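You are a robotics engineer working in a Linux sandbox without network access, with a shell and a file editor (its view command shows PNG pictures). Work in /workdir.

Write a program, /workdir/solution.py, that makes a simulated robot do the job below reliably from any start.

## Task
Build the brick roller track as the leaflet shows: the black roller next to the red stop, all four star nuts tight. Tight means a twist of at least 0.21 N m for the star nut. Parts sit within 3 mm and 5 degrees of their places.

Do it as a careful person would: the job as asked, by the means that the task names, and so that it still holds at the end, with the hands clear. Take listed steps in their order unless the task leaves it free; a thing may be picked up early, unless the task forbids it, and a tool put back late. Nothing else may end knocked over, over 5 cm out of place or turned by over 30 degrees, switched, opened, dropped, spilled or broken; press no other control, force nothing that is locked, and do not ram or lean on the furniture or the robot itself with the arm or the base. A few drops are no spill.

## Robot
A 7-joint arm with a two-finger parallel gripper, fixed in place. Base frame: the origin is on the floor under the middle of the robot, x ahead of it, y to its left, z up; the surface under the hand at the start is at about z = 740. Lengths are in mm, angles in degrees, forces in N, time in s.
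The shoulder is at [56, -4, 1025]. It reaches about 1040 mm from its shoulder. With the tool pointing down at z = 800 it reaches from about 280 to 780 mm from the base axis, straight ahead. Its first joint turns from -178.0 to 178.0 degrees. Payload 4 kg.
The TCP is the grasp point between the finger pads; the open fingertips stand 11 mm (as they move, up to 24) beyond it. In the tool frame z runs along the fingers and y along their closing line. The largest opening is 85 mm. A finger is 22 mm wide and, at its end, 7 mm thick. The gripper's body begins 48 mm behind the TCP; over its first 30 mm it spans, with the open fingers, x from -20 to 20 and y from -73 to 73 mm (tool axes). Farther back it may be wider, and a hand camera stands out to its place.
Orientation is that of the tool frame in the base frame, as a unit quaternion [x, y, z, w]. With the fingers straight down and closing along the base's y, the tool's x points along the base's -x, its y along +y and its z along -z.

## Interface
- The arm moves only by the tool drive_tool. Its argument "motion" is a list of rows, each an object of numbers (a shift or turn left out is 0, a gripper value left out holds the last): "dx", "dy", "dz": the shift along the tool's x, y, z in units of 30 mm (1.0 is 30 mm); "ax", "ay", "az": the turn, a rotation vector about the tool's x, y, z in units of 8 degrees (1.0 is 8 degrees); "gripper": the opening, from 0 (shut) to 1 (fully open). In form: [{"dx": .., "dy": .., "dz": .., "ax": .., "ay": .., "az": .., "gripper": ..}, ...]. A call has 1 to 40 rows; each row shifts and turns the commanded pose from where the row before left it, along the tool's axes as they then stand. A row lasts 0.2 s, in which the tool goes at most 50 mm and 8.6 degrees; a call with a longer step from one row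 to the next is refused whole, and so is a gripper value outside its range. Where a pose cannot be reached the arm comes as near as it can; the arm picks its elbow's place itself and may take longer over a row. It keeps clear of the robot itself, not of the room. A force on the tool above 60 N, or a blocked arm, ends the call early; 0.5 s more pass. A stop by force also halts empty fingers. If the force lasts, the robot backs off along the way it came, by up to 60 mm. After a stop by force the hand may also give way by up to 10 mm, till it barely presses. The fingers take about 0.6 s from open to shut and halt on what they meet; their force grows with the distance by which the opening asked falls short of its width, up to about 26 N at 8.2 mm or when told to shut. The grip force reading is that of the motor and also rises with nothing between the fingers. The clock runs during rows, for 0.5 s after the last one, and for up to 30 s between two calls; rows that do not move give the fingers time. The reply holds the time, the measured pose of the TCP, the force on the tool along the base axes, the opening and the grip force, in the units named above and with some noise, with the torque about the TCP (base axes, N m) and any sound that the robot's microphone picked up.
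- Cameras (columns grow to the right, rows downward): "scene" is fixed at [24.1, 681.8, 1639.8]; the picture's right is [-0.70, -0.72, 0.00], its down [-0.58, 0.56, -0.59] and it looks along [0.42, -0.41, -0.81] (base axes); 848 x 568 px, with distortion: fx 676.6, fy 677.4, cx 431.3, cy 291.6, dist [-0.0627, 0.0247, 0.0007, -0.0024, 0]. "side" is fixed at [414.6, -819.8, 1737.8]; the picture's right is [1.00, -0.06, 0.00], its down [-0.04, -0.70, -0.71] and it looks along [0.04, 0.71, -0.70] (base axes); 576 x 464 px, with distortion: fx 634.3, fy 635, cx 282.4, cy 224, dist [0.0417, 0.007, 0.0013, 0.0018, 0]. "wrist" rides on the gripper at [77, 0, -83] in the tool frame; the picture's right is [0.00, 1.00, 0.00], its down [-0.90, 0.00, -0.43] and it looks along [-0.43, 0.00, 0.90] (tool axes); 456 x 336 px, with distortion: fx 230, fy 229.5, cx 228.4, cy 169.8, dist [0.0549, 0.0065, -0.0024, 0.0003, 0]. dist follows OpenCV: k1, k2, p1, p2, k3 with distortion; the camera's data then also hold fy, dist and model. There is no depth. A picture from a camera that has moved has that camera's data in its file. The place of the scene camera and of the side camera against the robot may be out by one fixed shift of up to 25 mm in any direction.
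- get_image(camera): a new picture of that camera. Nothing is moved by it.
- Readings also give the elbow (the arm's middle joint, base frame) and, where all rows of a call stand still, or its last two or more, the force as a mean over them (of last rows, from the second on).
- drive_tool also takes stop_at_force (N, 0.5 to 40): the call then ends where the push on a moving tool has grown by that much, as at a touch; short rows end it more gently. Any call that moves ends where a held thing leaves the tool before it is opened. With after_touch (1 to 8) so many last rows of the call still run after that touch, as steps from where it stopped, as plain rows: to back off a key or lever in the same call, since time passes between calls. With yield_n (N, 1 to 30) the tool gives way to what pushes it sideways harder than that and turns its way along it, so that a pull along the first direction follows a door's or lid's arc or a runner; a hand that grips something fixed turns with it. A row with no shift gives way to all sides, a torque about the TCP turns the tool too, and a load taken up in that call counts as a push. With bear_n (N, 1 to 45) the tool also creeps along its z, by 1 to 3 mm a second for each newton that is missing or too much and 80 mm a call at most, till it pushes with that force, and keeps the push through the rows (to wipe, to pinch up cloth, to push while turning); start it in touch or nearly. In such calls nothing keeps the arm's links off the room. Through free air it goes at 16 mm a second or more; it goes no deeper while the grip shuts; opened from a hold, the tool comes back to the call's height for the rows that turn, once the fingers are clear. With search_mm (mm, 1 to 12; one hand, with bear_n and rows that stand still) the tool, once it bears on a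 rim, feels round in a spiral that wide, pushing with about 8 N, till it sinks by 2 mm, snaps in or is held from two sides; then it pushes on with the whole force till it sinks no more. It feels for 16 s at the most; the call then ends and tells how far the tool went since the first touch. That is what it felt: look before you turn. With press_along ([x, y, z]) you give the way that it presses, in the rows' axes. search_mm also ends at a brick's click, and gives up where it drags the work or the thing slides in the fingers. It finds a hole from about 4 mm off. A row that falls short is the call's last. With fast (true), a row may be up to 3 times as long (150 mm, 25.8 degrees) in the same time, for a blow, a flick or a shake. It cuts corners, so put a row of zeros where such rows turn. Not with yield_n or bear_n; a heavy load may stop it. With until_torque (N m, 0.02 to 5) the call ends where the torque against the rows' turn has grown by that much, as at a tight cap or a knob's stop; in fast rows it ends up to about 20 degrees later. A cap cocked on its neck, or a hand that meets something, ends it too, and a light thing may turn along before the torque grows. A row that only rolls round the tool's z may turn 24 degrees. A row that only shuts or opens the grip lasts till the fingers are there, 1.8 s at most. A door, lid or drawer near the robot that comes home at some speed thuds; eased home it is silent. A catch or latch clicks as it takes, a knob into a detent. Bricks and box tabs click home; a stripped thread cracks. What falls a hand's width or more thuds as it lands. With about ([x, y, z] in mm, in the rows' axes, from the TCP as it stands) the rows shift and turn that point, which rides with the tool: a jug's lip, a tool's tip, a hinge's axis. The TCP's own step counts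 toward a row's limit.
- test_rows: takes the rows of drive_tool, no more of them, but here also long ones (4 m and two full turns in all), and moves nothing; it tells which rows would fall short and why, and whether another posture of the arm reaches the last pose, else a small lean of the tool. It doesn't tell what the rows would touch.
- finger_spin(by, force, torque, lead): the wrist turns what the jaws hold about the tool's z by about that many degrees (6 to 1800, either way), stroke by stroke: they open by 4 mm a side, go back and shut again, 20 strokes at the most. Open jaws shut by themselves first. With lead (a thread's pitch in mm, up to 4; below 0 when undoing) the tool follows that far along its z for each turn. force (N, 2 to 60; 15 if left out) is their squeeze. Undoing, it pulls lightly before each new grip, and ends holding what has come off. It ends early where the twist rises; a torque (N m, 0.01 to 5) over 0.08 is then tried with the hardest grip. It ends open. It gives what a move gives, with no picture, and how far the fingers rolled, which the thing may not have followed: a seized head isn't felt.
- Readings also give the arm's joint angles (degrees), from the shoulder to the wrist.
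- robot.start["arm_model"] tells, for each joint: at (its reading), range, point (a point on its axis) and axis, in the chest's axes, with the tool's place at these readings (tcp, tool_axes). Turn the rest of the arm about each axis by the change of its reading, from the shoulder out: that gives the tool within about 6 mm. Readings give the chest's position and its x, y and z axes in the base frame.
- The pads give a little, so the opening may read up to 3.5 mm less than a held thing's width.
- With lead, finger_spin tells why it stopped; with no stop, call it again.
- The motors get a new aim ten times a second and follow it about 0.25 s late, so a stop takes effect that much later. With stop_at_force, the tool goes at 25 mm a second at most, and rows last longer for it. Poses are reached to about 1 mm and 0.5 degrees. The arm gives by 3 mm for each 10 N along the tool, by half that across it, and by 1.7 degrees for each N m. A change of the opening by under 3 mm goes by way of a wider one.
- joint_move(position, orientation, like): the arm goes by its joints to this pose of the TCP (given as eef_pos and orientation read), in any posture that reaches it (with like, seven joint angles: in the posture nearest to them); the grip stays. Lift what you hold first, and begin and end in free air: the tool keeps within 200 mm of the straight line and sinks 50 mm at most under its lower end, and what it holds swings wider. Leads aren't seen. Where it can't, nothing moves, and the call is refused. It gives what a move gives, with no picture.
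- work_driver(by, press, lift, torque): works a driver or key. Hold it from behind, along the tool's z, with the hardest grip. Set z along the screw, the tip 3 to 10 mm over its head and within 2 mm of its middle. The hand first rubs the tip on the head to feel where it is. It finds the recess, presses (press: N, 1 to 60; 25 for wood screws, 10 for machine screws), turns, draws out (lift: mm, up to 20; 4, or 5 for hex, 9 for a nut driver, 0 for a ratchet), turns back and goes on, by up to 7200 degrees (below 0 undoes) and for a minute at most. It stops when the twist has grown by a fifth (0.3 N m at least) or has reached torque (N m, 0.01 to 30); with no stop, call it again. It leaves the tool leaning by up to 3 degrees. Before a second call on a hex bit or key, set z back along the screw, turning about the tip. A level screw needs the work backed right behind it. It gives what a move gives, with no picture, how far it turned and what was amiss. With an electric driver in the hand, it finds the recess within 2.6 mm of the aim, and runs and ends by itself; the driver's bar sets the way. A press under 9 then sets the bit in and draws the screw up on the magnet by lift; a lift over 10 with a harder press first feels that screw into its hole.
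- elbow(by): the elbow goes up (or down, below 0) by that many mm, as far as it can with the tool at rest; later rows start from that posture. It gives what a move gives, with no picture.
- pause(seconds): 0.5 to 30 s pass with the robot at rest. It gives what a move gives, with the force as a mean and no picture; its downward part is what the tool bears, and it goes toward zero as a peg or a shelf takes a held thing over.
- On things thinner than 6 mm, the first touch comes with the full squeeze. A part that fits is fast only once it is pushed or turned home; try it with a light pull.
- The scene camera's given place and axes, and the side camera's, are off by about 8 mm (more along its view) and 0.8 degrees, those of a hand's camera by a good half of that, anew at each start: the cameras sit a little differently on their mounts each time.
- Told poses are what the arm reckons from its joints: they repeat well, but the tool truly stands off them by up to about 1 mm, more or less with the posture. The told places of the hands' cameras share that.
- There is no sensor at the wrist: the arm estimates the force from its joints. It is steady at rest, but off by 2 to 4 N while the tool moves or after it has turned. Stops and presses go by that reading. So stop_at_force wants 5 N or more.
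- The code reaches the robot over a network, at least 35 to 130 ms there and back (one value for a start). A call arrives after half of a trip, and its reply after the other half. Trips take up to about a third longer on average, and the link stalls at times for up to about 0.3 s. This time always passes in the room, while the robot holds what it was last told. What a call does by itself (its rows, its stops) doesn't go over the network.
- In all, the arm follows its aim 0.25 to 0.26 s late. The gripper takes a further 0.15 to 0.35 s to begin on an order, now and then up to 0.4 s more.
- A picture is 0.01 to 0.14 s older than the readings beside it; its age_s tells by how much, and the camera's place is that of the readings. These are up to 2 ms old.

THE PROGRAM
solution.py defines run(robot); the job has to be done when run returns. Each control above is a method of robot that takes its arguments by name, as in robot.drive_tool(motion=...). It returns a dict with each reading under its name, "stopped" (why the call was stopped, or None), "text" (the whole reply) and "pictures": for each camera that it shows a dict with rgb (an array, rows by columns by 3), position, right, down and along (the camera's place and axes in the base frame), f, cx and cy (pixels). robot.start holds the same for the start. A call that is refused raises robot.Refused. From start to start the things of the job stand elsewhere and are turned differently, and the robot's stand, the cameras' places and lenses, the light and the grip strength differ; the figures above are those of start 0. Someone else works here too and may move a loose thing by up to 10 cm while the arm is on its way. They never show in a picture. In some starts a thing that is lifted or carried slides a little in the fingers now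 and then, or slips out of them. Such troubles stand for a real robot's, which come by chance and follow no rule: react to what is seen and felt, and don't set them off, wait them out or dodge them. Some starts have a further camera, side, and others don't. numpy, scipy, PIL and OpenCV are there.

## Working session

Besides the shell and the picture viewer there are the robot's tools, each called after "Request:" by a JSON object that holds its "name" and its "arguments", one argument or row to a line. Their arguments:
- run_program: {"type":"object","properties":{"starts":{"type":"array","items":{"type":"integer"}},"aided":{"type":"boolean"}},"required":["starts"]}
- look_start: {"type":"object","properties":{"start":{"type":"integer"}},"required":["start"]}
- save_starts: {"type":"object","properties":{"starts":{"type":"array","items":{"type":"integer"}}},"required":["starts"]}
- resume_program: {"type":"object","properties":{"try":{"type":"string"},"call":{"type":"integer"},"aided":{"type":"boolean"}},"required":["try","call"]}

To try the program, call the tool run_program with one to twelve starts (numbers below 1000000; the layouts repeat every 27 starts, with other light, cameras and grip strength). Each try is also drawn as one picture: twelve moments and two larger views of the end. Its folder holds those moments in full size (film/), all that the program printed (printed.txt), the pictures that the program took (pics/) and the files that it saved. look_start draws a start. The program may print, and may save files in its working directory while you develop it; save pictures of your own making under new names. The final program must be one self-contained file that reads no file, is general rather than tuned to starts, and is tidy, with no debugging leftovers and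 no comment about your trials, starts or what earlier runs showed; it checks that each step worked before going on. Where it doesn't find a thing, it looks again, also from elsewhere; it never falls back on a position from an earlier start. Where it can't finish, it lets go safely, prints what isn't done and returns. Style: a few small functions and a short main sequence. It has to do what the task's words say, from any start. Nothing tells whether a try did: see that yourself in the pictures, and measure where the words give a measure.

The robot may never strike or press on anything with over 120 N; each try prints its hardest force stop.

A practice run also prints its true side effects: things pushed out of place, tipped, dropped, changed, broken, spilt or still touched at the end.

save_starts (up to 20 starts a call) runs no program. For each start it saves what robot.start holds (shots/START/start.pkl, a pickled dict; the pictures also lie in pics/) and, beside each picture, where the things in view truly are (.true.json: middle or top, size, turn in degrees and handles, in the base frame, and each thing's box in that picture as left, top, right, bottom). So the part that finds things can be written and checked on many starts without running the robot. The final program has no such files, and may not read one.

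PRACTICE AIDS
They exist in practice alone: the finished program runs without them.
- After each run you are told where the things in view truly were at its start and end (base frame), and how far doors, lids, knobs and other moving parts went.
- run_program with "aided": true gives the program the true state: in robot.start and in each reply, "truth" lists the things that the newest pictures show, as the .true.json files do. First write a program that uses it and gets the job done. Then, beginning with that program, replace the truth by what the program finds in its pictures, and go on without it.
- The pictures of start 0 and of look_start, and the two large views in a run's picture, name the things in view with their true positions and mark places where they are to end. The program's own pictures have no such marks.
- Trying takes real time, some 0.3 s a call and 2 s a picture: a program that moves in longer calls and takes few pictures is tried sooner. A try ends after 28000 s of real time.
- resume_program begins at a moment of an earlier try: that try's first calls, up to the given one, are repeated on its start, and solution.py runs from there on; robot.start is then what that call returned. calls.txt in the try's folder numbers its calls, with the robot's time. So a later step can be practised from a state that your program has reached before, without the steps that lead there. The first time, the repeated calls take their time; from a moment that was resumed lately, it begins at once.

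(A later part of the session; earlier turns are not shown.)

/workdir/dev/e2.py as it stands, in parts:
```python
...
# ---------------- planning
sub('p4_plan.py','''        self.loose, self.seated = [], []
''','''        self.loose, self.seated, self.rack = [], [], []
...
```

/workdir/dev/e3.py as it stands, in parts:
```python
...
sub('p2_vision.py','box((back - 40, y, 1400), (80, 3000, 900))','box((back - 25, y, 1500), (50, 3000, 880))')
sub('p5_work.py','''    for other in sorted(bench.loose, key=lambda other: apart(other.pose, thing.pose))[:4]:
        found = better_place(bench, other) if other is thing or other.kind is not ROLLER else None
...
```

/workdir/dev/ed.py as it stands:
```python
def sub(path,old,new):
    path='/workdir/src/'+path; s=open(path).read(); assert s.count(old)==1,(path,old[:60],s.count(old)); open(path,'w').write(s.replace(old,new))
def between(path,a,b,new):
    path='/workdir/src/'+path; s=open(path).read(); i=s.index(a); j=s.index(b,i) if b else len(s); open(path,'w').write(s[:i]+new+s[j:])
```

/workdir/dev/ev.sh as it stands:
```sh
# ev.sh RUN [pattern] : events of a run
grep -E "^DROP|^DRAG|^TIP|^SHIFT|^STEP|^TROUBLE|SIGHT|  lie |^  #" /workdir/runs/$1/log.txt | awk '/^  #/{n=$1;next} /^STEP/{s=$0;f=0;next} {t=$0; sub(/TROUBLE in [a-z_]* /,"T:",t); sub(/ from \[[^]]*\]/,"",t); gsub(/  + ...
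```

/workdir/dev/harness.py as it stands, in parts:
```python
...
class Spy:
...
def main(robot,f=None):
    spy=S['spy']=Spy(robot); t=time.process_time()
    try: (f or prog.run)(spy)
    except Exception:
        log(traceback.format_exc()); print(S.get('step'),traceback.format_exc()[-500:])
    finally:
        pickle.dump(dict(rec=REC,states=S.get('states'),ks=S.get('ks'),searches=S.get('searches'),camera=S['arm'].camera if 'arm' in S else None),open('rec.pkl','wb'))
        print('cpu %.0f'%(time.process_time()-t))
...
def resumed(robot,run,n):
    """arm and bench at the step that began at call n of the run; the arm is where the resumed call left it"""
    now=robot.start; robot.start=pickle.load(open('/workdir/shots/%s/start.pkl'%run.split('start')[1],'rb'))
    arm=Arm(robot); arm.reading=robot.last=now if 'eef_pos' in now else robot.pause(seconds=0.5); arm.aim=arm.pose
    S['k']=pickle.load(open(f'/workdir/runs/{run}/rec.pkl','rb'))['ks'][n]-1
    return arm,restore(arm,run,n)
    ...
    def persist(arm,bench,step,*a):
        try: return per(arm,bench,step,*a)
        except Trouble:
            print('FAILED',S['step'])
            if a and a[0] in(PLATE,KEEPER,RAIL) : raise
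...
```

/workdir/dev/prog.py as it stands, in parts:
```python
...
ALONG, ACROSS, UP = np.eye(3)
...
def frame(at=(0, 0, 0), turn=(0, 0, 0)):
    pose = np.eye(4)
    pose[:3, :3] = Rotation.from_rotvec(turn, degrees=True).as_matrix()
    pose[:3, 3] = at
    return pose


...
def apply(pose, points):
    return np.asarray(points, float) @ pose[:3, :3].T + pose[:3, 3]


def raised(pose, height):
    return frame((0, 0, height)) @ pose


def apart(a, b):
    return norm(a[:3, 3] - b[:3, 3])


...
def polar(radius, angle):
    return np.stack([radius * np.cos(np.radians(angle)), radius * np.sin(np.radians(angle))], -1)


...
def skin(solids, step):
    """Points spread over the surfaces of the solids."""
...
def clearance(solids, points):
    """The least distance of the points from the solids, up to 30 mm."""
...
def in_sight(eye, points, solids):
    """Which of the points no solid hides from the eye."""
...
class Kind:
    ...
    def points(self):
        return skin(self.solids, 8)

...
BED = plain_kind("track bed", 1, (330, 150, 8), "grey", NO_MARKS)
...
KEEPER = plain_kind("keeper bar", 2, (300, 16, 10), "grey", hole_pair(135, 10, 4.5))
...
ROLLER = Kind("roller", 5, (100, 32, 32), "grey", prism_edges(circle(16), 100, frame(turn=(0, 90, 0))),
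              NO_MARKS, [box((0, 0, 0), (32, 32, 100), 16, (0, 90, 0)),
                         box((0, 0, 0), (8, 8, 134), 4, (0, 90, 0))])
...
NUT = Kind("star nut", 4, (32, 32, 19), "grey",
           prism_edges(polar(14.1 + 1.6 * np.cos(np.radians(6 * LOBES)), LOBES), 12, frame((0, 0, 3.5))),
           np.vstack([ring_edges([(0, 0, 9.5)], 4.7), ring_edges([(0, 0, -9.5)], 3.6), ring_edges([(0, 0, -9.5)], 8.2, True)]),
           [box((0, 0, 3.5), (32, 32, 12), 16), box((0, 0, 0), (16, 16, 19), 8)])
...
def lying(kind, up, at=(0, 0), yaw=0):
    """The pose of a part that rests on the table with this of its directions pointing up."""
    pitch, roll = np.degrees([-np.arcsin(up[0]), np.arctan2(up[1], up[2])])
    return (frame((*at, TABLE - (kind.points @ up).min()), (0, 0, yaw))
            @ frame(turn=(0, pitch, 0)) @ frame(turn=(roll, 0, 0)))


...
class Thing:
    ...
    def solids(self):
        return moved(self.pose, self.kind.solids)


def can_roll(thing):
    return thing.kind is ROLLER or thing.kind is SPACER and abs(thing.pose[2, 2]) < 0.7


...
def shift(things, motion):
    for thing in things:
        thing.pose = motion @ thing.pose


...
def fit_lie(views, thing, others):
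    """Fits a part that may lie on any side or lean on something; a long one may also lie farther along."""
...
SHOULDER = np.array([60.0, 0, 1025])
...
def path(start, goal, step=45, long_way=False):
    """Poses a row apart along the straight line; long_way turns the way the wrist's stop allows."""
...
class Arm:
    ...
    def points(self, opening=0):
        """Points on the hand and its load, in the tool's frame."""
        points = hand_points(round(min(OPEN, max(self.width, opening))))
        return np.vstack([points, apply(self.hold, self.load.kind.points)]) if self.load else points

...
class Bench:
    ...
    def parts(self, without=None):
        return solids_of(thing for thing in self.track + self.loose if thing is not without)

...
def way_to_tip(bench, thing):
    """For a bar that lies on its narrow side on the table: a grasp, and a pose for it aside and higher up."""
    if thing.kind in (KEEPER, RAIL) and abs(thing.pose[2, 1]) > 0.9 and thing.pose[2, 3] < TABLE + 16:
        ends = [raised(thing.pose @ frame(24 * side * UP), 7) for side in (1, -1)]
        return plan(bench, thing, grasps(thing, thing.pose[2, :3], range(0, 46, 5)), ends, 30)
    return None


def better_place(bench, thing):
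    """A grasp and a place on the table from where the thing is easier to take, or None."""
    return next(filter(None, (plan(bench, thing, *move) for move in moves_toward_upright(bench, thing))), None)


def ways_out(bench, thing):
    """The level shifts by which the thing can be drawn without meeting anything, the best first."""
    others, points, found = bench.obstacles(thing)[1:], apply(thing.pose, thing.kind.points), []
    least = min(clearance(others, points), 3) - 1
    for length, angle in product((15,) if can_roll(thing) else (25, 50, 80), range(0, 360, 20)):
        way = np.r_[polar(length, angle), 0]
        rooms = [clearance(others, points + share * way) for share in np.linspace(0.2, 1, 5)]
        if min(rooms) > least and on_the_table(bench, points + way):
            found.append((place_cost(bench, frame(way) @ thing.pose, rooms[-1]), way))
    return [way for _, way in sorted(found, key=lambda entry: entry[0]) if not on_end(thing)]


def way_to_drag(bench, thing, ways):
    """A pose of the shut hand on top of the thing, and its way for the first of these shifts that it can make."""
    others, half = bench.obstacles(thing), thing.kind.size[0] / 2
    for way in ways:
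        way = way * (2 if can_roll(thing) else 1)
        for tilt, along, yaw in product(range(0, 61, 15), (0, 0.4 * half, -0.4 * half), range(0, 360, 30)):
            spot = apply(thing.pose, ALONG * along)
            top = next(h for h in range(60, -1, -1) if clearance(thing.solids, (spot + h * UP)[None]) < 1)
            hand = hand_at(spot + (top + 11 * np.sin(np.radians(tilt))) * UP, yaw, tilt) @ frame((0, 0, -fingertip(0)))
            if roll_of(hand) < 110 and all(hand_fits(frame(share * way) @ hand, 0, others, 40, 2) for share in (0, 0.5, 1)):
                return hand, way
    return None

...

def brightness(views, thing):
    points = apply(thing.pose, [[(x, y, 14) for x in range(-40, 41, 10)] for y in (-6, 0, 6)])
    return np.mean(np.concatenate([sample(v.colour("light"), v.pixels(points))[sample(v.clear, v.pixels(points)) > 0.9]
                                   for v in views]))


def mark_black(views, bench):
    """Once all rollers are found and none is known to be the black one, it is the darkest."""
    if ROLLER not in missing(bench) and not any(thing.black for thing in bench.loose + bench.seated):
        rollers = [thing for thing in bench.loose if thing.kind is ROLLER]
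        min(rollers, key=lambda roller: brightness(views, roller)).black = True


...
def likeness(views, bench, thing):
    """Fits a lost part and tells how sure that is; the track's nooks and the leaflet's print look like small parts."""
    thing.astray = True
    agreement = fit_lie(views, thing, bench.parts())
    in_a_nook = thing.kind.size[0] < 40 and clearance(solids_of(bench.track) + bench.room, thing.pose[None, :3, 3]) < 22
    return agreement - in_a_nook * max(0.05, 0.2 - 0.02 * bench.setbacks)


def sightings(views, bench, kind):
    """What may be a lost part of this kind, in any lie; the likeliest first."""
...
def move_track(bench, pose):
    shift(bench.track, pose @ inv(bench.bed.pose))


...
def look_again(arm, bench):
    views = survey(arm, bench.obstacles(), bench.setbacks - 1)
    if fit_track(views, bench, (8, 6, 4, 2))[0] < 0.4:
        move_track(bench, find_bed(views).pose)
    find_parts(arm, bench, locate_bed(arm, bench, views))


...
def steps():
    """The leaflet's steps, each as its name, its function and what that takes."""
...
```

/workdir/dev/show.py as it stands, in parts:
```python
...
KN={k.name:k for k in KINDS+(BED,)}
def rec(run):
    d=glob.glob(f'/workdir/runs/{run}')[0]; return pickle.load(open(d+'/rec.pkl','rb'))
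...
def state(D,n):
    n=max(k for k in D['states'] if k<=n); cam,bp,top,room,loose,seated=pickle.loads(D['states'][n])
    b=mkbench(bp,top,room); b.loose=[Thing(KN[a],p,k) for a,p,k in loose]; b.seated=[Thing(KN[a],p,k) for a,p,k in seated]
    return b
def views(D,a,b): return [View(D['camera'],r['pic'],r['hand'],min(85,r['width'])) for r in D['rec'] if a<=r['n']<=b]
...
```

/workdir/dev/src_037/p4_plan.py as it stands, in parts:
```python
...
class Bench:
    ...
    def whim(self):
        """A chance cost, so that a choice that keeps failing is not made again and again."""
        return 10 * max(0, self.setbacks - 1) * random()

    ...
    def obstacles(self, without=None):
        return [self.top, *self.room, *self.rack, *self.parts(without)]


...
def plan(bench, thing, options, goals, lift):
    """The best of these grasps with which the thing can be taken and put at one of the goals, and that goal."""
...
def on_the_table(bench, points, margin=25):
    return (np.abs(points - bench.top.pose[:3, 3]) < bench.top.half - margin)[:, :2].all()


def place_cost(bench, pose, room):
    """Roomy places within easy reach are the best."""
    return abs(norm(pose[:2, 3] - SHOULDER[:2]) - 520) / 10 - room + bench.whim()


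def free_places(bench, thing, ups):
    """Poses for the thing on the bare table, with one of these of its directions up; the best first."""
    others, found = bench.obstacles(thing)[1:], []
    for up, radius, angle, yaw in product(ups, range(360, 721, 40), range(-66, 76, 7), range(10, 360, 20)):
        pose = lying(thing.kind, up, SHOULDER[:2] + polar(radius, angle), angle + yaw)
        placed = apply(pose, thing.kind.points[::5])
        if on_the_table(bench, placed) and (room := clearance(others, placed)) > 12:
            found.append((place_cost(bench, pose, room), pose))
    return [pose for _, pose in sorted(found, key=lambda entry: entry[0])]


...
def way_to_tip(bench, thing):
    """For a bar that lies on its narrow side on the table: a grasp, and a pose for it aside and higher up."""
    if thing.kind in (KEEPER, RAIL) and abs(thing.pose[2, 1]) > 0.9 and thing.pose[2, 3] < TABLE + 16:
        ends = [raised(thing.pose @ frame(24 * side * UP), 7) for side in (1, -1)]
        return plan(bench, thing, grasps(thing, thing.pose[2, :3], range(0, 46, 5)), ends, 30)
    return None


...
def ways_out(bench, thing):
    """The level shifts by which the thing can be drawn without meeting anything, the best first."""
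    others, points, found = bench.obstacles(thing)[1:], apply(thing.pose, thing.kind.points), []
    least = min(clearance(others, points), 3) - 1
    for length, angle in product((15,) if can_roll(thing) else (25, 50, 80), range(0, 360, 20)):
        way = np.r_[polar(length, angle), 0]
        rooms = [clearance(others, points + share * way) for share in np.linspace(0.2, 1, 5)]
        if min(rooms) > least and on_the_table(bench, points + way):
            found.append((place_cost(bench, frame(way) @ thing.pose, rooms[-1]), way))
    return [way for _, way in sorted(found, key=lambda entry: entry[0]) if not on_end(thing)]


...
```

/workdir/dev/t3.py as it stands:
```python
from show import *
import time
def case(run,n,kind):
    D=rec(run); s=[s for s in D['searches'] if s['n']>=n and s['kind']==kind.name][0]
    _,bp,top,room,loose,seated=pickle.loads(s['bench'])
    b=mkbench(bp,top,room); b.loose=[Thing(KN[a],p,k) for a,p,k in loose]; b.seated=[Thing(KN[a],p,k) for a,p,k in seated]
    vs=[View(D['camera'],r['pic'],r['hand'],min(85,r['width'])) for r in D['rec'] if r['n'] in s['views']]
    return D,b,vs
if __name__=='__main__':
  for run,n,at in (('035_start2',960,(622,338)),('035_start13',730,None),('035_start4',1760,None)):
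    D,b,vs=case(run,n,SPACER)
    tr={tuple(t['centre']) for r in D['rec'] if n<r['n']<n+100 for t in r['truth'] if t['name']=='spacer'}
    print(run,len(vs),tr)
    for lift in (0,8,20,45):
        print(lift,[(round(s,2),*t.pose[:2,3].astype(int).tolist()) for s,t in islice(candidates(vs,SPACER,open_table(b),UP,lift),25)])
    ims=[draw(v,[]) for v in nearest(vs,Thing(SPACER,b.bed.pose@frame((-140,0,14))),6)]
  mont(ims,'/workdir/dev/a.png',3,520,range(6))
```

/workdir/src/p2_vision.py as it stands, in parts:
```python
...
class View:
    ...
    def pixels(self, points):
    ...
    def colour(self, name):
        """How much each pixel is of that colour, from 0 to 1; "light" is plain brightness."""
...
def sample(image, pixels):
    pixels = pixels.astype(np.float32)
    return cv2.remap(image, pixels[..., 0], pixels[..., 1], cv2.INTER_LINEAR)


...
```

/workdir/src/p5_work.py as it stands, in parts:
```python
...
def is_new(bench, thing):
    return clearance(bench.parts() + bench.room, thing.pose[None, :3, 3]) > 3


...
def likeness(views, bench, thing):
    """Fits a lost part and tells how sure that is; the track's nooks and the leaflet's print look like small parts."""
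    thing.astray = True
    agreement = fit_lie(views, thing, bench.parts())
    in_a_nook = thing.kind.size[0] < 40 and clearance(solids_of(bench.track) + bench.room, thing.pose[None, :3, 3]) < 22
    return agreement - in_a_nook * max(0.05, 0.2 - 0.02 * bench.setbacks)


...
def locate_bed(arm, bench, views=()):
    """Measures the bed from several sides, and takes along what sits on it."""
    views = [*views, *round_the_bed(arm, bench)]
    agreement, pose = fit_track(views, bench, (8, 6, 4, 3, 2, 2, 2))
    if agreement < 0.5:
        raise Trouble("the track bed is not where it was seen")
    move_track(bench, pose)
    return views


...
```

```bash
cd /workdir/dev; cat > e.py <<'EOF'
from ed import *
sub('p5_work.py','if agreement < 0.5:','if agreement < 0.4:')
EOF
python3 e.py; sh build.sh; cat > t35.py <<'EOF'
from t3 import *
def fill(views,thing,others,colour):
    body=thing.solids[0]; points=skin([body._replace(half=body.half-3,radius=max(0,body.radius-3))],6); out=[]
    for v in views:
        px=v.pixels(points[None]); ok=(sample(v.clear,px)[0]>0.9)&in_sight(v.pose[:3,3],points,others); out.append(sample(v.colour(colour),px)[0][ok])
    out=np.concatenate(out); return out.mean() if len(out) else np.nan
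A={}
for run in sys.argv[1:]:
    try: D=rec(run)
    except Exception: continue
    for r in D['rec']:
        for name,pose,p0,q in r.get('fits',[]):
            kind=KN[name]
            if len(r['fits'])>1 or abs(r['width']-85)>3 or kind in(NUT,BED) or q<0.45: continue
            vs=[v for v in views(D,r['n']-15,r['n']) if norm(v.hand[:2,3]-p0[:2,3])<80][-5:]
            if len(vs)<2: continue
            tr=[t['centre'] for x in D['rec'] if r['n']-15<=x['n']<=r['n'] for t in x['truth'] if t['name'].endswith(name)]
            b=state(D,r['n']); b.loose=[]; t=Thing(kind,pose)
            if not is_new(b,t): continue
            e=min([norm(pose[:3,3]-c) for c in tr],default=99); f=fill(vs,t,b.parts(),kind.colour)
            A.setdefault((name,e<8),[]).append((round(q,2),round(float(f),2)))
for k in sorted(A): print(k,len(A[k]),sorted(A[k],key=lambda x:x[1])[:14] if k[1] else sorted(A[k],key=lambda x:-x[1])[:40])
EOF
timeout 560 python3 t35.py $(cd ../runs; ls -d 039_* 036_* 035_* 034_* 033_*)
```

```text
('end stop', np.True_) 18 [(0.99, 0.94), (1.0, 0.95), (1.0, 0.95), (1.0, 0.96), (0.99, 0.96), (1.0, 0.96), (1.0, 0.96), (1.0, 0.97), (0.92, 0.97), (0.95, 0.98), (0.86, 0.98), (0.96, 0.99), (0.96, 1.0), (0.9, 1.0)]
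('guide rail', np.False_) 1 [(np.float64(0.62), 0.7)]
('guide rail', np.True_) 21 [(np.float64(0.75), 0.48), (np.float64(0.94), 0.95), (np.float64(0.94), 0.95), (np.float64(0.97), 0.95), (np.float64(0.97), 0.95), (np.float64(0.93), 0.95), (np.float64(0.93), 0.96), (0.98, 0.98), (np.float64(0.78), 0.99), (np.float64(0.78), 0.99), (1.0, 1.0), (np.float64(0.76), 1.0), (np.float64(0.9), 1.0), (np.float64(0.74), 1.0)]
('keeper bar', np.False_) 6 [(0.54, 0.93), (np.float64(0.57), 0.52), (np.float64(0.67), 0.51), (np.float64(0.54), 0.49), (np.float64(0.55), 0.49), (np.float64(0.55), 0.43)]
('keeper bar', np.True_) 42 [(0.99, 0.99), (0.99, 0.99), (np.float64(0.98), 0.99), (np.float64(0.95), 0.99), (np.float64(0.93), 0.99), (np.float64(0.89), 0.99), (np.float64(0.83), 0.99), (np.float64(0.84), 0.99), (np.float64(0.8), 0.99), (np.float64(0.81), 0.99), (np.float64(0.84), 0.99), (np.float64(0.96), 0.99), (np.float64(0.83), 0.99), (np.float64(0.85), 0.99)]
('roller', np.False_) 62 [(np.float64(0.49), 0.98), (np.float64(0.55), 0.98), (np.float64(0.6), 0.98), (np.float64(0.45), 0.97), (np.float64(0.69), 0.97), (np.float64(0.49), 0.96), (np.float64(0.47), 0.95), (np.float64(0.56), 0.93), (np.float64(0.58), 0.93), (np.float64(0.56), 0.93), (np.float64(0.52), 0.93), (np.float64(0.57), 0.93), (np.float64(0.52), 0.92), (np.float64(0.52), 0.91), (np.float64(0.58), 0.91), (np.float64(0.6), 0.91), (np.float64(0.55), 0.91), (np.float64(0.49), 0.91), (np.float64(0.55), 0.91), (np.float64(0.54), 0.9), (np.float64(0.47), 0.9), (np.float64(0.56), 0.9), (np.float64(0.52), 0.89), (np.float64(0.52), 0.89), (np.float64(0.52), 0.89), (np.float64(0.51), 0.89), (np.float64(0.54), 0.89), (np.float64(0.54), 0.89), (np.float64(0.52), 0.88), (np.float64(0.52), 0.88), (np.float64(0.47), 0.87), (np.float64(0.49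), 0.87), (np.float64(0.47), 0.87), (np.float64(0.48), 0.86), (np.float64(0.55), 0.86), (np.float64(0.51), 0.86), (np.float64(0.53), 0.86), (np.float64(0.55), 0.86), (np.float64(0.52), 0.86), (np.float64(0.47), 0.85)]
('roller', np.True_) 116 [(np.float64(0.76), 0.86), (0.75, 0.9), (0.81, 0.92), (0.78, 0.92), (np.float64(0.75), 0.92), (np.float64(0.74), 0.92), (np.float64(0.71), 0.92), (0.81, 0.93), (np.float64(0.81), 0.93), (0.83, 0.94), (np.float64(0.87), 0.94), (np.float64(0.89), 0.94), (np.float64(0.78), 0.94), (np.float64(0.67), 0.94)]
('side plate', np.True_) 5 [(0.88, 0.9), (0.7, 0.95), (0.81, 0.95), (0.78, 0.96), (0.85, 0.97)]
('spacer', np.False_) 33 [(np.float64(0.48), 1.0), (np.float64(0.48), 0.99), (np.float64(0.66), 0.96), (np.float64(0.56), 0.91), (np.float64(0.7), 0.91), (np.float64(0.69), 0.91), (np.float64(0.68), 0.91), (np.float64(0.69), 0.91), (np.float64(0.49), 0.9), (np.float64(0.52), 0.89), (np.float64(0.46), 0.88), (np.float64(0.49), 0.87), (np.float64(0.47), 0.85), (np.float64(0.46), 0.83), (np.float64(0.48), 0.83), (np.float64(0.46), 0.8), (np.float64(0.45), 0.8), (np.float64(0.48), 0.79), (np.float64(0.48), 0.76), (np.float64(0.46), 0.75), (np.float64(0.47), 0.74), (np.float64(0.47), 0.73), (np.float64(0.91), 0.71), (np.float64(0.94), 0.7), (np.float64(0.89), 0.7), (np.float64(0.92), 0.7), (np.float64(0.92), 0.7), (np.float64(0.9), 0.69), (np.float64(0.92), 0.69), (np.float64(0.93), 0.68), (np.float64(0.93), 0.59), (np.float64(0.48), 0.58), (np.float64(0.47), 0.53)]
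('spacer', np.True_) 12 [(np.float64(0.89), 0.61), (np.float64(0.92), 0.68), (np.float64(0.92), 0.68), (np.float64(0.9), 0.72), (np.float64(0.91), 0.72), (np.float64(0.92), 0.72), (np.float64(0.94), 0.76), (0.91, 0.77), (np.float64(0.93), 0.77), (np.float64(0.58), 0.91), (np.float64(0.73), 0.95), (np.float64(0.73), 0.96)]
```

```bash
cd /workdir/dev; cat > e.py <<'EOF'
from ed import *
between('p5_work.py','def brightness(','def mark_black(','''def mean_shade(views, colour, points, others=()):
    """The mean of a colour's map over those of the points that are in sight."""
    shades = []
    for view in views:
        pixels = view.pixels(points[None])
        seen = (sample(view.clear, pixels)[0] > 0.9) & in_sight(view.pose[:3, 3], points, others)
        shades.extend(sample(view.colour(colour), pixels)[0][seen])
    return sum(shades) / max(1, len(shades))


''')
sub('p5_work.py','''        min(rollers, key=lambda roller: brightness(views, roller)).black = True''','''        back = list(product(range(-40, 41, 10), (-6, 0, 6), [14]))
        min(rollers, key=lambda roller: mean_shade(views, "light", apply(roller.pose, back))).black = True''')
sub('p5_work.py','''    agreement = fit_lie(views, thing, bench.parts())
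''','''    agreement = fit_lie(views, thing, bench.parts())
    if thing.kind is KEEPER:  # the edges of other parts are just as straight
        spine = apply(thing.pose, np.linspace(*KEEPER.ends, 28))
        agreement *= min(1, 0.15 + mean_shade(views, KEEPER.colour, spine, bench.parts()))
''')
sub('p4_plan.py','''    for length, angle in product((15,) if can_roll(thing) else (25, 50, 80), range(0, 360, 20)):
        way = np.r_[polar(length, angle), 0]
''','''    yaw = np.degrees(np.arctan2(*thing.pose[1::-1, 0]))
    for length, angle in product((15,) if can_roll(thing) else (25, 50, 80, 120), range(0, 360, 18)):
        way = np.r_[polar(length, yaw + angle), 0]
''')
sub('p4_plan.py','''product(range(0, 61, 15), (0, 0.4 * half, -0.4 * half), range(0, 360, 30)):
            spot = apply(thing.pose, ALONG * along)''','''product(range(0, 61, 15), (0, 0.4, -0.4, 0.9, -0.9), range(0, 360, 30)):
            spot = apply(thing.pose, ALONG * along * half)''')
EOF
python3 e.py; sh build.sh; cat > t32.py <<'EOF'
from t3 import *
import prog
fl=prog.likeness
def f(v,b,t): t.q=fl(v,b,t); return t.q
prog.likeness=f
for n in (640,):
    D,b,vs=case('039_start40',n,KEEPER)
    move_track(b,frame((656.5,199.6,744),(0,0,-90.4)))
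    SS=list(sightings(vs,b,KEEPER))
    for t in SS: print(n,'q%.2f'%t.q,t.pose[:3,3].round(),t.pose[2,:3].round(2))
t=SS[0]; t.pose=lying(KEEPER,ACROSS,(573,179),90); b.loose.append(t)
print(b.rack[1].pose[:3,3],b.rack[2].pose[:3,3])
for i in range(3):
    t0=time.time(); print('tip',way_to_tip(b,t) is not None,'better',better_place(b,t) is not None,'%.0fs'%(time.time()-t0))
    ways=ways_out(b,t); print(np.round(ways)); f=way_to_drag(b,t,ways); print('%.0fs'%(time.time()-t0),f and (f[0].round(2),f[1]))
    if not f: break
    shift([t],frame(f[1]))
EOF
python3 t32.py
```

```text
640 q0.84 [572. 180. 750.] [0. 1. 0.]
640 q0.63 [591. 193. 825.] [0. 1. 0.]
640 q0.44 [775. 239. 754.] [-0.    0.96  0.27]
640 q0.43 [576.  70. 750.] [0. 1. 0.]
[563.8  201.25 750.  ] [443.8  201.25 750.  ]
tip False better False 4s
[[  -0.  -80.    0.]
 [  -0. -120.    0.]
 [  -0.  -50.    0.]
 [  -0.  -25.    0.]]
4s (array([[  0.84,   0.5 ,   0.22, 567.69],
       [  0.48,  -0.87,   0.13,  40.94],
       [  0.26,   0.  ,  -0.97, 781.72],
       [  0.  ,   0.  ,   0.  ,   1.  ]]), array([ -0., -80.,   0.]))
tip False better False 4s
[[  -0.  -25.    0.]
 [  -0.  -50.    0.]
 [  -0. -120.    0.]
 [  -0.  -80.    0.]
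 [   0.   25.    0.]
 [   0.   50.    0.]
 [   0.   80.    0.]]
4s (array([[ -0.  ,  -1.  ,   0.  , 573.  ],
       [ -1.  ,   0.  ,   0.  , -36.  ],
       [ -0.  ,   0.  ,  -1.  , 779.68],
       [  0.  ,   0.  ,   0.  ,   1.  ]]), array([ -0., -25.,   0.]))
tip False better False 3s
[[  0.  25.   0.]
 [ -0. -25.   0.]
 [ -0. -50.   0.]
 [ -0. -80.   0.]
 [  0.  50.   0.]
 [  0.  80.   0.]
 [  0. 120.   0.]]
4s (array([[ -0.  ,  -1.  ,   0.  , 573.  ],
       [ -1.  ,   0.  ,   0.  , -61.  ],
       [ -0.  ,   0.  ,  -1.  , 779.68],
       [  0.  ,   0.  ,   0.  ,   1.  ]]), array([ 0., 25.,  0.]))
```

```bash
cd /workdir/dev; cat > e.py <<'EOF'
from ed import *
sub('p4_plan.py','''    least = min(clearance(others, points), 3) - 1
''','''    least = min(clearance(others, points), 3) - 1
    sections = np.array_split(points[np.argsort(thing.kind.points[:, 0])], 8)
''')
sub('p4_plan.py','''        rooms = [clearance(others, points + share * way) for share in np.linspace(0.2, 1, 5)]
        if min(rooms) > least and on_the_table(bench, points + way):
            found.append((place_cost(bench, frame(way) @ thing.pose, rooms[-1]), way))
''','''        rooms = [clearance(others, points + share * way) for share in np.linspace(0.1, 1, 10)]
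        if min(rooms) > least and on_the_table(bench, points + way):
            room = (rooms[-1] + np.mean([clearance(others, section + way) for section in sections])) / 2
            found.append((place_cost(bench, frame(way) @ thing.pose, room), way))
''')
EOF
python3 e.py; sh build.sh; python3 t32.py | grep -v "^ \[" ; cat > ../solution.py <<'EOF'
import sys; sys.path.insert(0,'/workdir/dev')
import harness
from harness import *
def f(robot):
    arm,b=resumed(robot,'039_start40',340)
    b.loose=[t for t in b.loose if t.kind is not KEEPER]; b.setbacks=1
    prog.look_again(arm,b)
    for st in list(prog.steps())[S['k']+1:][:1]: prog.persist(arm,b,*st[1:])
def run(robot): harness.main(robot,f)
EOF
```

```text
640 q0.84 [572. 180. 750.] [0. 1. 0.]
640 q0.63 [591. 193. 825.] [0. 1. 0.]
640 q0.44 [775. 239. 754.] [-0.    0.96  0.27]
640 q0.43 [576.  70. 750.] [0. 1. 0.]
[563.8  201.25 750.  ] [443.8  201.25 750.  ]
tip False better False 4s
[[  -0. -120.    0.]
4s (array([[  0.84,   0.5 ,   0.22, 567.69],
       [  0.48,  -0.87,   0.13,  40.94],
       [  0.26,   0.  ,  -0.97, 781.72],
       [  0.  ,   0.  ,   0.  ,   1.  ]]), array([  -0., -120.,    0.]))
tip False better True 3s
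[[ -0. -80.   0.]
4s (array([[ -0.  ,  -1.  ,   0.  , 573.  ],
       [ -1.  ,   0.  ,   0.  ,  -1.  ],
       [ -0.  ,   0.  ,  -1.  , 779.68],
       [  0.  ,   0.  ,   0.  ,   1.  ]]), array([ -0., -80.,   0.]))
tip True better True 1s
[[  0.  25.   0.]
1s (array([[ -0.  ,  -1.  ,   0.  , 573.  ],
       [ -1.  ,   0.  ,   0.  , -21.  ],
       [ -0.  ,   0.  ,  -1.  , 779.68],
       [  0.  ,   0.  ,   0.  ,   1.  ]]), array([ 0., 25.,  0.]))
```

Request:
{"name": "resume_program", "arguments": {
  "try": "039_start40",
  "call": 355,
  "aided": true
}}

```text
start 40: the program ran to its end; ended at 503 s after 0 calls; force stops 0; side effects: none; picture: runs/040_start40/film.png
truly, at the start (base frame, mm): track bed middle [678.0, 200.0, 791.0], turned -90.0 degrees; slotted side plate middle [597.0, 422.0, 760.0], turned 5.0 degrees; keeper bar middle [628.0, 479.0, 745.0], turned 1.0 degrees; guide rail middle [450.0, 654.0, 747.0], turned 88.0 degrees; slotted side plate middle [412.0, 221.0, 760.0], turned 91.0 degrees; keeper bar middle [673.0, -101.0, 745.0], turned -6.0 degrees; guide rail middle [671.0, -192.0, 747.0], turned -2.0 degrees; steel roller middle [505.0, 201.0, 759.0], turned -90.0 degrees; steel roller middle [505.0, 149.0, 759.0], turned -90.0 degrees; steel roller middle [505.0, 97.0, 759.0], turned -90.0 degrees; steel roller middle [505.0, 304.0, 759.0], turned -90.0 degrees; brake roller middle [505.0, 253.0, 759.0], turned -90.0 degrees; end stop middle [517.0, 36.0, 775.0], turned -78.0 degrees; spacer middle [568.0, 355.0, 750.0], turned -115.0 degrees; spacer middle [429.0, -43.0, 750.0], turned -23.0 degrees; spacer middle [852.0, 583.0, 750.0], turned 1.0 degrees
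truly, at the end (base frame, mm): track bed middle [657.0, 199.0, 791.0], turned -91.0 degrees; slotted side plate middle [719.0, 199.0, 768.0], turned 89.0 degrees; keeper bar middle [594.0, 200.0, 793.0], turned 90.0 degrees; guide rail middle [450.0, 654.0, 747.0], turned 88.0 degrees; slotted side plate middle [594.0, 200.0, 768.0], turned 90.0 degrees; keeper bar middle [573.0, 179.0, 748.0], turned 90.0 degrees; guide rail middle [671.0, -192.0, 747.0], turned -2.0 degrees; steel roller middle [657.0, 200.0, 778.0], turned -90.0 degrees; steel roller middle [657.0, 148.0, 778.0], turned -90.0 degrees; steel roller middle [659.0, 304.0, 778.0], turned -90.0 degrees; steel roller middle [657.0, 252.0, 778.0], turned -91.0 degrees; brake roller middle [656.0, 95.0, 778.0], turned -90.0 degrees; end stop middle [656.0, 58.0, 783.0], turned -90.0 degrees; spacer middle [568.0, 355.0, 750.0], turned -115.0 degrees; spacer middle [429.0, -43.0, 750.0], turned -23.0 degrees; spacer middle [852.0, 583.0, 750.0], turned 1.0 degrees
None ~~~~~~~~~~~~~~~^^^^^
  File "solution.py", line 5, in f
    arm,b=resumed(robot,'039_start40',340)
          ~~~~~~~^^^^^^^^^^^^^^^^^^^^^^^^^
  File "/workdir/dev/harness.py", line 111, in resumed
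    now=robot.start; robot.start=pickle.load(open('/workdir/shots/%s/start.pkl'%run.split('start')[1],'rb'))
                                             ~~~~^^^^^^^^^^^^^^^^^^^^^^^^^^^^^^^^^^^^^^^^^^^^^^^^^^^^^^^^^^
FileNotFoundError: [Errno 2] No such file or directory: '/workdir/shots/40/start.pkl'

cpu 0
```

```bash
cd /workdir; cat solution.py
```

```text
import sys; sys.path.insert(0,'/workdir/dev')
import harness
from harness import *
def f(robot):
    arm,b=resumed(robot,'039_start40',340)
    b.loose=[t for t in b.loose if t.kind is not KEEPER]; b.setbacks=1
    prog.look_again(arm,b)
    for st in list(prog.steps())[S['k']+1:][:1]: prog.persist(arm,b,*st[1:])
def run(robot): harness.main(robot,f)
```

Request:
{"name": "save_starts", "arguments": {
  "starts": [40]
}}

```text
shots/40: start.pkl, pics/000_scene.true.json, pics/000_wrist.true.json, pics/000_side.true.json
```

Request:
{"name": "resume_program", "arguments": {
  "try": "039_start40",
  "call": 355,
  "aided": true
}}

```text
start 40: the program ran to its end; ended at 2465 s after 1108 calls; force stops 0; side effects: none; picture: runs/042_start40/film.png
truly, at the start (base frame, mm): track bed middle [678.0, 200.0, 791.0], turned -90.0 degrees; slotted side plate middle [597.0, 422.0, 760.0], turned 5.0 degrees; keeper bar middle [628.0, 479.0, 745.0], turned 1.0 degrees; guide rail middle [450.0, 654.0, 747.0], turned 88.0 degrees; slotted side plate middle [412.0, 221.0, 760.0], turned 91.0 degrees; keeper bar middle [673.0, -101.0, 745.0], turned -6.0 degrees; guide rail middle [671.0, -192.0, 747.0], turned -2.0 degrees; steel roller middle [505.0, 201.0, 759.0], turned -90.0 degrees; steel roller middle [505.0, 149.0, 759.0], turned -90.0 degrees; steel roller middle [505.0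, 97.0, 759.0], turned -90.0 degrees; steel roller middle [505.0, 304.0, 759.0], turned -90.0 degrees; brake roller middle [505.0, 253.0, 759.0], turned -90.0 degrees; end stop middle [517.0, 36.0, 775.0], turned -78.0 degrees; spacer middle [568.0, 355.0, 750.0], turned -115.0 degrees; spacer middle [429.0, -43.0, 750.0], turned -23.0 degrees; spacer middle [852.0, 583.0, 750.0], turned 1.0 degrees
truly, at the end (base frame, mm): track bed middle [658.0, 199.0, 791.0], turned -90.0 degrees; slotted side plate middle [720.0, 200.0, 768.0], turned 90.0 degrees; keeper bar middle [596.0, 200.0, 793.0], turned 90.0 degrees; guide rail middle [450.0, 654.0, 747.0], turned 88.0 degrees; slotted side plate middle [596.0, 200.0, 768.0], turned 90.0 degrees; keeper bar middle [721.0, 200.0, 793.0], turned 90.0 degrees; guide rail middle [609.0, -244.0, 747.0], turned 66.0 degrees; steel roller middle [658.0, 200.0, 778.0], turned -90.0 degrees; steel roller middle [659.0, 148.0, 778.0], turned -90.0 degrees; steel roller middle [659.0, 304.0, 778.0], turned -90.0 degrees; steel roller middle [658.0, 252.0, 778.0], turned -90.0 degrees; brake roller middle [658.0, 95.0, 778.0], turned -90.0 degrees; end stop middle [658.0, 58.0, 783.0], turned -90.0 degrees; spacer middle [471.0, -322.0, 750.0], turned -34.0 degrees; spacer middle [429.0, -43.0, 750.0], turned -23.0 degrees; spacer middle [472.0, -248.0, 750.0], turned -91.0 degrees
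Trouble: the spacer is not where it was seen
Trouble: the keeper bar cannot be brought to its seat
Trouble: the keeper bar is not where it was seen
Trouble: the keeper bar is not where it was seen
Trouble: the keeper bar is not between the fingers
Trouble: no keeper bar was found
Trouble: the keeper bar is not where it was seen
cpu 617
```

```bash
cd /workdir/dev; sh ev.sh 042_start40 | grep -v SIGHT | cut -c1-130
```

```text
 #50  lie 2.4s keeper bar 7 q0.82 at [572.3 181.3 752.9] up [0. 1. 0.] yaw 90 err [-0.7 2.3 4.9]
STEP 51 keeper bar 2
 #50 SHIFT_TO spacer [568. 356. 750.] up [0. 0. 1.] -> (array([470., -320., 750.]), array([0., 0., 1.]))
 #69 SHIFT_TO spacer [617. -25. 750.] up [0. 0. 1.] -> (array([572., -90., 750.]), array([0., 0., 1.]))
 #73 T:the spacer is not where it was seen
 #126  lie 2.6s keeper bar 7 q0.81 at [572.2 180.9 752.8] up [0. 1. 0.] yaw 90 err [-0.8 1.9 4.8]
 #132  lie 1.4s spacer 4 q0.85 at [532.4 -74.7 750.2] up [0. 0. 1.] yaw 41 err [103.4 -31.7 0.2]
 #132 SHIFT_TO spacer [532. -75. 750.] up [0. 0. 1.] -> (array([572., -90., 750.]), array([0., 0., 1.]))
 #151 DRAG keeper bar [572. 181. 753.] up [0. 1. 0.] -> [0. -80. 0.]
 #171  lie 1.7s keeper bar 5 q0.81 at [574.4 107. 755.5] up [0. 1. 0.] yaw 90 err [-0.6 4. 7.5]
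 #171 DRAG keeper bar [574. 107. 755.] up [0. 1. 0.] -> [0. -25. 0.]
 #192  lie 1.9s keeper bar 5 q0.80 at [574.5 75.8 755.8] up [0. 1. 0.] yaw 90 err [-0.5 -7.2 7.8]
 #192 SHIFT_TO guide rail [671. -193. 747.] up [0. 0. 1.] -> (array([572., -228., 747.]), array([0., 0., 1.]))
 #211 DRAG keeper bar [575. 76. 756.] up [0. 1. 0.] -> [-0. 25. 0.]
 #231  lie 1.8s keeper bar 5 q0.81 at [574.6 103.8 755.2] up [0. 1. 0.] yaw 90 err [-0.4 4.8 7.2]
 #231 DRAG keeper bar [575. 104. 755.] up [0. 1. 0.] -> [0. -25. 0.]
 #252  lie 2.0s keeper bar 5 q0.80 at [574. 73.8 754.4] up [0. 1. 0.] yaw 91 err [0. -3.2 6.4]
 #252 DRAG keeper bar [574. 74. 754.] up [0. 1. 0.] -> [-0. 25. 0.]
 #273  lie 1.9s keeper bar 5 q0.78 at [574.1 89.8 753.5] up [0. 1. 0.] yaw 91 err [0.1 -3.2 5.5]
 #273 DRAG keeper bar [574. 90. 753.] up [0. 1. 0.] -> [-0. 25. 0.]
 #294  lie 1.9s keeper bar 5 q0.78 at [573.9 96.3 754. ] up [0. 1. 0.] yaw 91 err [-0.1 3.3 6. ]
 #294 DRAG keeper bar [574. 96. 754.] up [0. 1. 0.] -> [0. -25. 0.]
 #315  lie 2.0s keeper bar 5 q0.81 at [574. 69.8 752.2] up [0. 1. 0.] yaw 91 err [-0. -1.2 4.2]
 #315 DRAG keeper bar [574. 70. 752.] up [0. 1. 0.] -> [-1. 25. 0.]
 #336  lie 2.0s keeper bar 5 q0.79 at [573.7 93.1 752.3] up [0. 1. 0.] yaw 91 err [-0.3 2.1 4.3]
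 #336 T:the keeper bar cannot be brought to its seat
 #391  lie 2.4s keeper bar 7 q0.78 at [573.7 92.1 751.5] up [0. 1. 0.] yaw 91 err [-0.3 1.1 3.5]
 #400  lie 1.6s spacer 5 q0.92 at [572.3 -90.6 749.9] up [0. 0. 1.] yaw 41 err [143.3 -47.6 -0.1]
 #400 SHIFT_TO spacer [572. -91. 750.] up [0. 0. 1.] -> (array([611., -97., 750.]), array([0., 0., 1.]))
 #419 DRAG keeper bar [574. 92. 751.] up [0. 1. 0.] -> [3. -120. 0.]
 #439  lie 1.7s keeper bar 5 q0.82 at [576.6 -19.8 753.2] up [0. 1. 0.] yaw 92 err [-0.4 3.2 5.2]
 #439 TIP keeper bar [577. -20. 753.]
 #464  lie 1.8s keeper bar 5 q0.82 at [578.9 -21.1 751.9] up [0. 1. 0.] yaw 93 err [-0.1 1.9 3.9]
 #464 TIP keeper bar [579. -21. 752.]
 #489  lie 1.8s keeper bar 5 q0.83 at [580.4 -24.7 752.3] up [0. 1. 0.] yaw 94 err [0.4 -1.7 4.3]
 #489 TIP keeper bar [580. -25. 752.]
 #514  lie 1.8s keeper bar 5 q0.84 at [580.6 -23.2 749.5] up [0. 1. 0.] yaw 94 err [0.6 -0.2 1.5]
 #514 TIP keeper bar [581. -23. 749.]
 #539  lie 1.8s keeper bar 5 q0.84 at [581.5 -23.6 749.6] up [0. 1. 0.] yaw 94 err [0.5 0.4 1.6]
 #539 TIP keeper bar [581. -24. 750.]
 #564  lie 1.7s keeper bar 5 q0.85 at [579. -23.5 749.7] up [0. 1. 0.] yaw 93 err [-0. 0.5 1.7]
 #564 TIP keeper bar [579. -24. 750.]
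 #589  lie 1.6s keeper bar 5 q0.85 at [579.3 -23.7 749.6] up [0. 1. 0.] yaw 93 err [0.3 0.3 1.6]
 #589 TIP keeper bar [579. -24. 750.]
 #614  lie 1.9s keeper bar 5 q0.82 at [580.7 -17.8 755.3] up [-0.02 1. 0.09] yaw -87 err [-2.3 7.2 4.3]
 #614 TIP keeper bar [581. -18. 755.]
 #617 T:the keeper bar is not where it was seen
 #672  lie 2.6s keeper bar 7 q0.78 at [581.5 -28.8 755.8] up [0. 1. 0.] yaw 93 err [-1.5 -3.8 4.8]
 #687  lie 2.4s spacer 7 q0.92 at [611.6 -97.7 750.6] up [0. 0. 1.] yaw 40 err [182.6 -54.7 0.6]
 #687 TIP keeper bar [581. -29. 756.]
 #692 T:the keeper bar is not where it was seen
 #748  lie 2.9s keeper bar 7 q0.79 at [581.9 -24.5 749.9] up [0.02 -0.02 1. ] yaw 93 err [-1.1 0.5 -1.1]
 #763  lie 2.3s spacer 7 q0.91 at [611.6 -97.8 750.2] up [0. 0. 1.] yaw 40 err [182.6 -54.8 0.2]
 #772 T:the keeper bar is not between the fingers
 #827  lie 2.4s keeper bar 7 q0.48 at [579. -52.5 746.5] up [0. 1. 0.] yaw 92 err [-0. -28.5 -2.5]
 #842  lie 2.4s keeper bar 7 q0.55 at [595.6 140.8 794.7] up [0. 1. 0.] yaw 90 err [-0.4 -59.2 1.7]
 #857  lie 2.2s spacer 7 q0.92 at [611.5 -97.8 750. ] up [0. 0. 1.] yaw 35 err [182.5 -54.8 -0. ]
 #857 T:no keeper bar was found
 #912  lie 3.0s keeper bar 7 q0.86 at [578.8 -23.8 748.6] up [0. 0.69 -0.73] yaw 92 err [-0.2 0.2 -0.4]
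 #927  lie 2.6s spacer 7 q0.92 at [611.5 -97.8 750.3] up [0. 0. 1.] yaw 39 err [182.5 -54.8 0.3]
 #927 SHIFT_TO spacer [611. -98. 750.] up [0. 0. 1.] -> (array([471., -247., 750.]), array([0., 0., 1.]))
 #946 SHIFT_TO guide rail [572. -228. 747.] up [0. 0. 1.] -> (array([608., -244., 747.]), array([0., 0., 1.]))
 #964 SHIFT_TO star nut [537. -280. 750.] up [0. 0. 1.] -> (array([481., -129., 750.]), array([0., 0., 1.]))
 #982 SHIFT_TO star nut [700. -248. 750.] up [0. 0. 1.] -> (array([499., -195., 750.]), array([0., 0., 1.]))
 #1000 DRAG keeper bar [579. -24. 749.] up [0. 0.69 -0.73] -> [1. -25. 0.]
 #1020  lie 2.1s keeper bar 5 q0.60 at [575.4 -38.1 746. ] up [0. 1. 0.] yaw 91 err [-0.6 -6.1 1. ]
 #1020 TIP keeper bar [575. -38. 746.]
 #1023 T:the keeper bar is not where it was seen
 #1078  lie 3.1s keeper bar 7 q0.91 at [575.5 -31.7 745.6] up [0. 0. 1.] yaw 90 err [-0.5 0.3 0.6]
 #1084  lie 1.6s spacer 4 q0.89 at [472.1 -248. 749.9] up [0. 0. 1.] yaw -2 err [1.1 74. -0.1]
```

View /workdir/runs/042_start40/film.png

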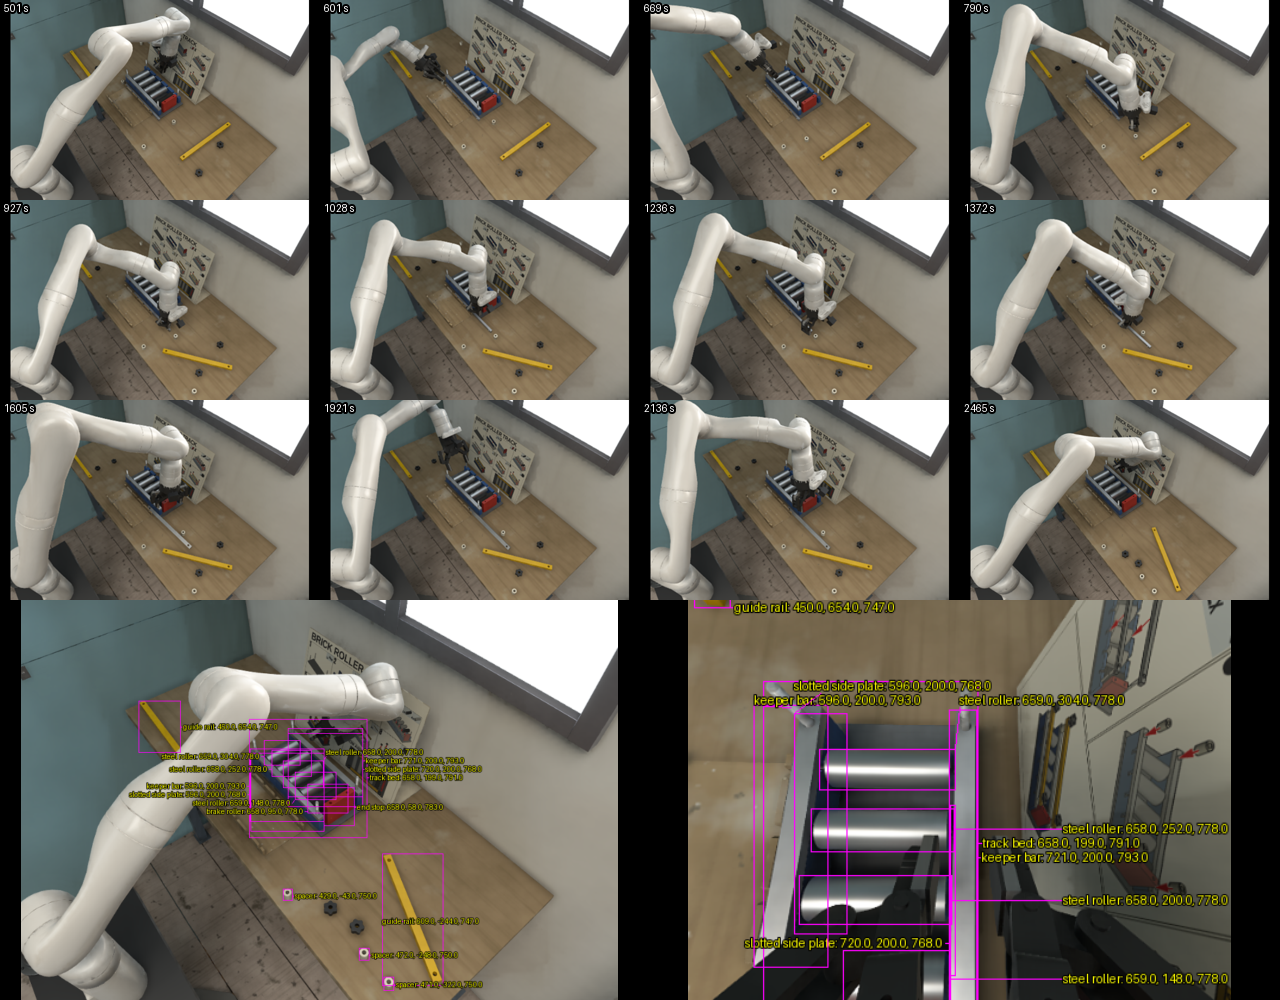

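```bash
cd /workdir/dev; cat > e.py <<'EOF'
from ed import *
sub('p4_plan.py','''        ends = [raised(thing.pose @ frame(24 * side * UP), 7) for side in (1, -1)]
        return plan(''','''        ends = [raised(thing.pose @ frame(24 * side * UP), 7) for side in (1, -1)]
        ends = [end for end in ends if clearance(bench.obstacles(thing)[1:], apply(end, thing.kind.points)) > 20]
        return plan(''')
sub('p4_plan.py','''def place_cost(bench, pose, room):
    """Roomy places within easy reach are the best."""
    return abs(norm(pose[:2, 3] - SHOULDER[:2]) - 520) / 10 - room + bench.whim()
''','''def place_cost(bench, thing, pose, room):
    """Roomy places within easy reach are the best, if they are not near another part that has to be got out."""
    crowding = sum(max(0, 500 - apart(pose, other.pose)) for other in bench.loose if other.astray and other is not thing)
    return (abs(norm(pose[:2, 3] - SHOULDER[:2]) - 520) + crowding) / 10 - room + bench.whim()
''')
sub('p4_plan.py','place_cost(bench, pose, room), pose','place_cost(bench, thing, pose, room), pose')
sub('p4_plan.py','place_cost(bench, frame(way) @ thing.pose, room)','place_cost(bench, thing, frame(way) @ thing.pose, room)')
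sub('p5_work.py','''    agreement = fit_lie(views, thing, bench.parts())
''','''    agreement = fit_lie(views, thing, bench.parts() + bench.rack * (thing.kind is not ROLLER))
''')
EOF
python3 e.py; sh build.sh; cat > t36.py <<'EOF'
from t3 import *
D=rec('042_start40')
for n in (171,192,231,439,489,614,748,827,912,1020,1078):
    r=[r for r in D['rec'] if r['n']>=n and r.get('fits')][0]; name,pose,p0,q=r['fits'][0]
    vs=[v for v in views(D,r['n']-15,r['n']) if norm(v.hand[:2,3]-p0[:2,3])<80][-5:]
    b=state(D,r['n']); b.loose=[]; t=Thing(KEEPER,p0.copy()); q2=likeness(vs,b,t)
    tr=min(([x['centre'],x['tilt'],x['foot_top_z']] for x in r['truth'] if x['name']=='keeper bar'),key=lambda c:c[0][2])
    print(n,len(vs),'old %.2f'%q,pose[:3,3].round(1),'new %.2f'%q2,t.pose[:3,3].round(1),t.pose[2,:3].round(2),tr,flush=True)
EOF
python3 t36.py
```

```text
171 5 old 0.81 [574.4 107.  755.5] new 0.81 [574.3 106.1 753.8] [0. 1. 0.] [[575.0, 103.0, 748.0], 90, [740.0, 756.0]]
192 5 old 0.80 [574.5  75.8 755.8] new 0.80 [574.4  86.3 754.6] [0. 1. 0.] [[575.0, 83.0, 748.0], 90, [740.0, 756.0]]
231 5 old 0.81 [574.6 103.8 755.2] new 0.81 [574.4 103.3 754.2] [0. 1. 0.] [[575.0, 99.0, 748.0], 90, [740.0, 756.0]]
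439 5 old 0.82 [576.6 -19.8 753.2] new 0.82 [576.6 -19.8 753.1] [0. 1. 0.] [[577.0, -23.0, 748.0], 90, [740.0, 756.0]]
489 5 old 0.83 [580.4 -24.7 752.3] new 0.83 [580.3 -24.6 752.2] [0. 1. 0.] [[580.0, -23.0, 748.0], 90, [740.0, 756.0]]
614 5 old 0.82 [580.7 -17.8 755.3] new 0.82 [580.7 -17.8 755.2] [ 0.02  1.   -0.09] [[583.0, -25.0, 751.0], 24, [740.0, 762.0]]
748 5 old 0.79 [581.9 -24.5 749.9] new 0.80 [580.9 -18.  751.5] [0. 1. 0.] [[583.0, -25.0, 751.0], 24, [740.0, 762.0]]
827 5 old 0.48 [579.  -52.5 746.5] new 0.55 [578.9 -24.6 745.9] [0. 0. 1.] [[579.0, -24.0, 749.0], 44, [740.0, 758.0]]
912 5 old 0.86 [578.8 -23.8 748.6] new 0.55 [578.9 -25.1 746. ] [0. 0. 1.] [[579.0, -24.0, 749.0], 44, [740.0, 758.0]]
1020 5 old 0.60 [575.4 -38.1 746. ] new 0.93 [575.6 -31.4 745.3] [0. 0. 1.] [[576.0, -32.0, 745.0], 0, [740.0, 750.0]]
1078 5 old 0.91 [575.5 -31.7 745.6] new 0.93 [575.5 -31.7 745.3] [0. 0. 1.] [[576.0, -32.0, 745.0], 0, [740.0, 750.0]]
```

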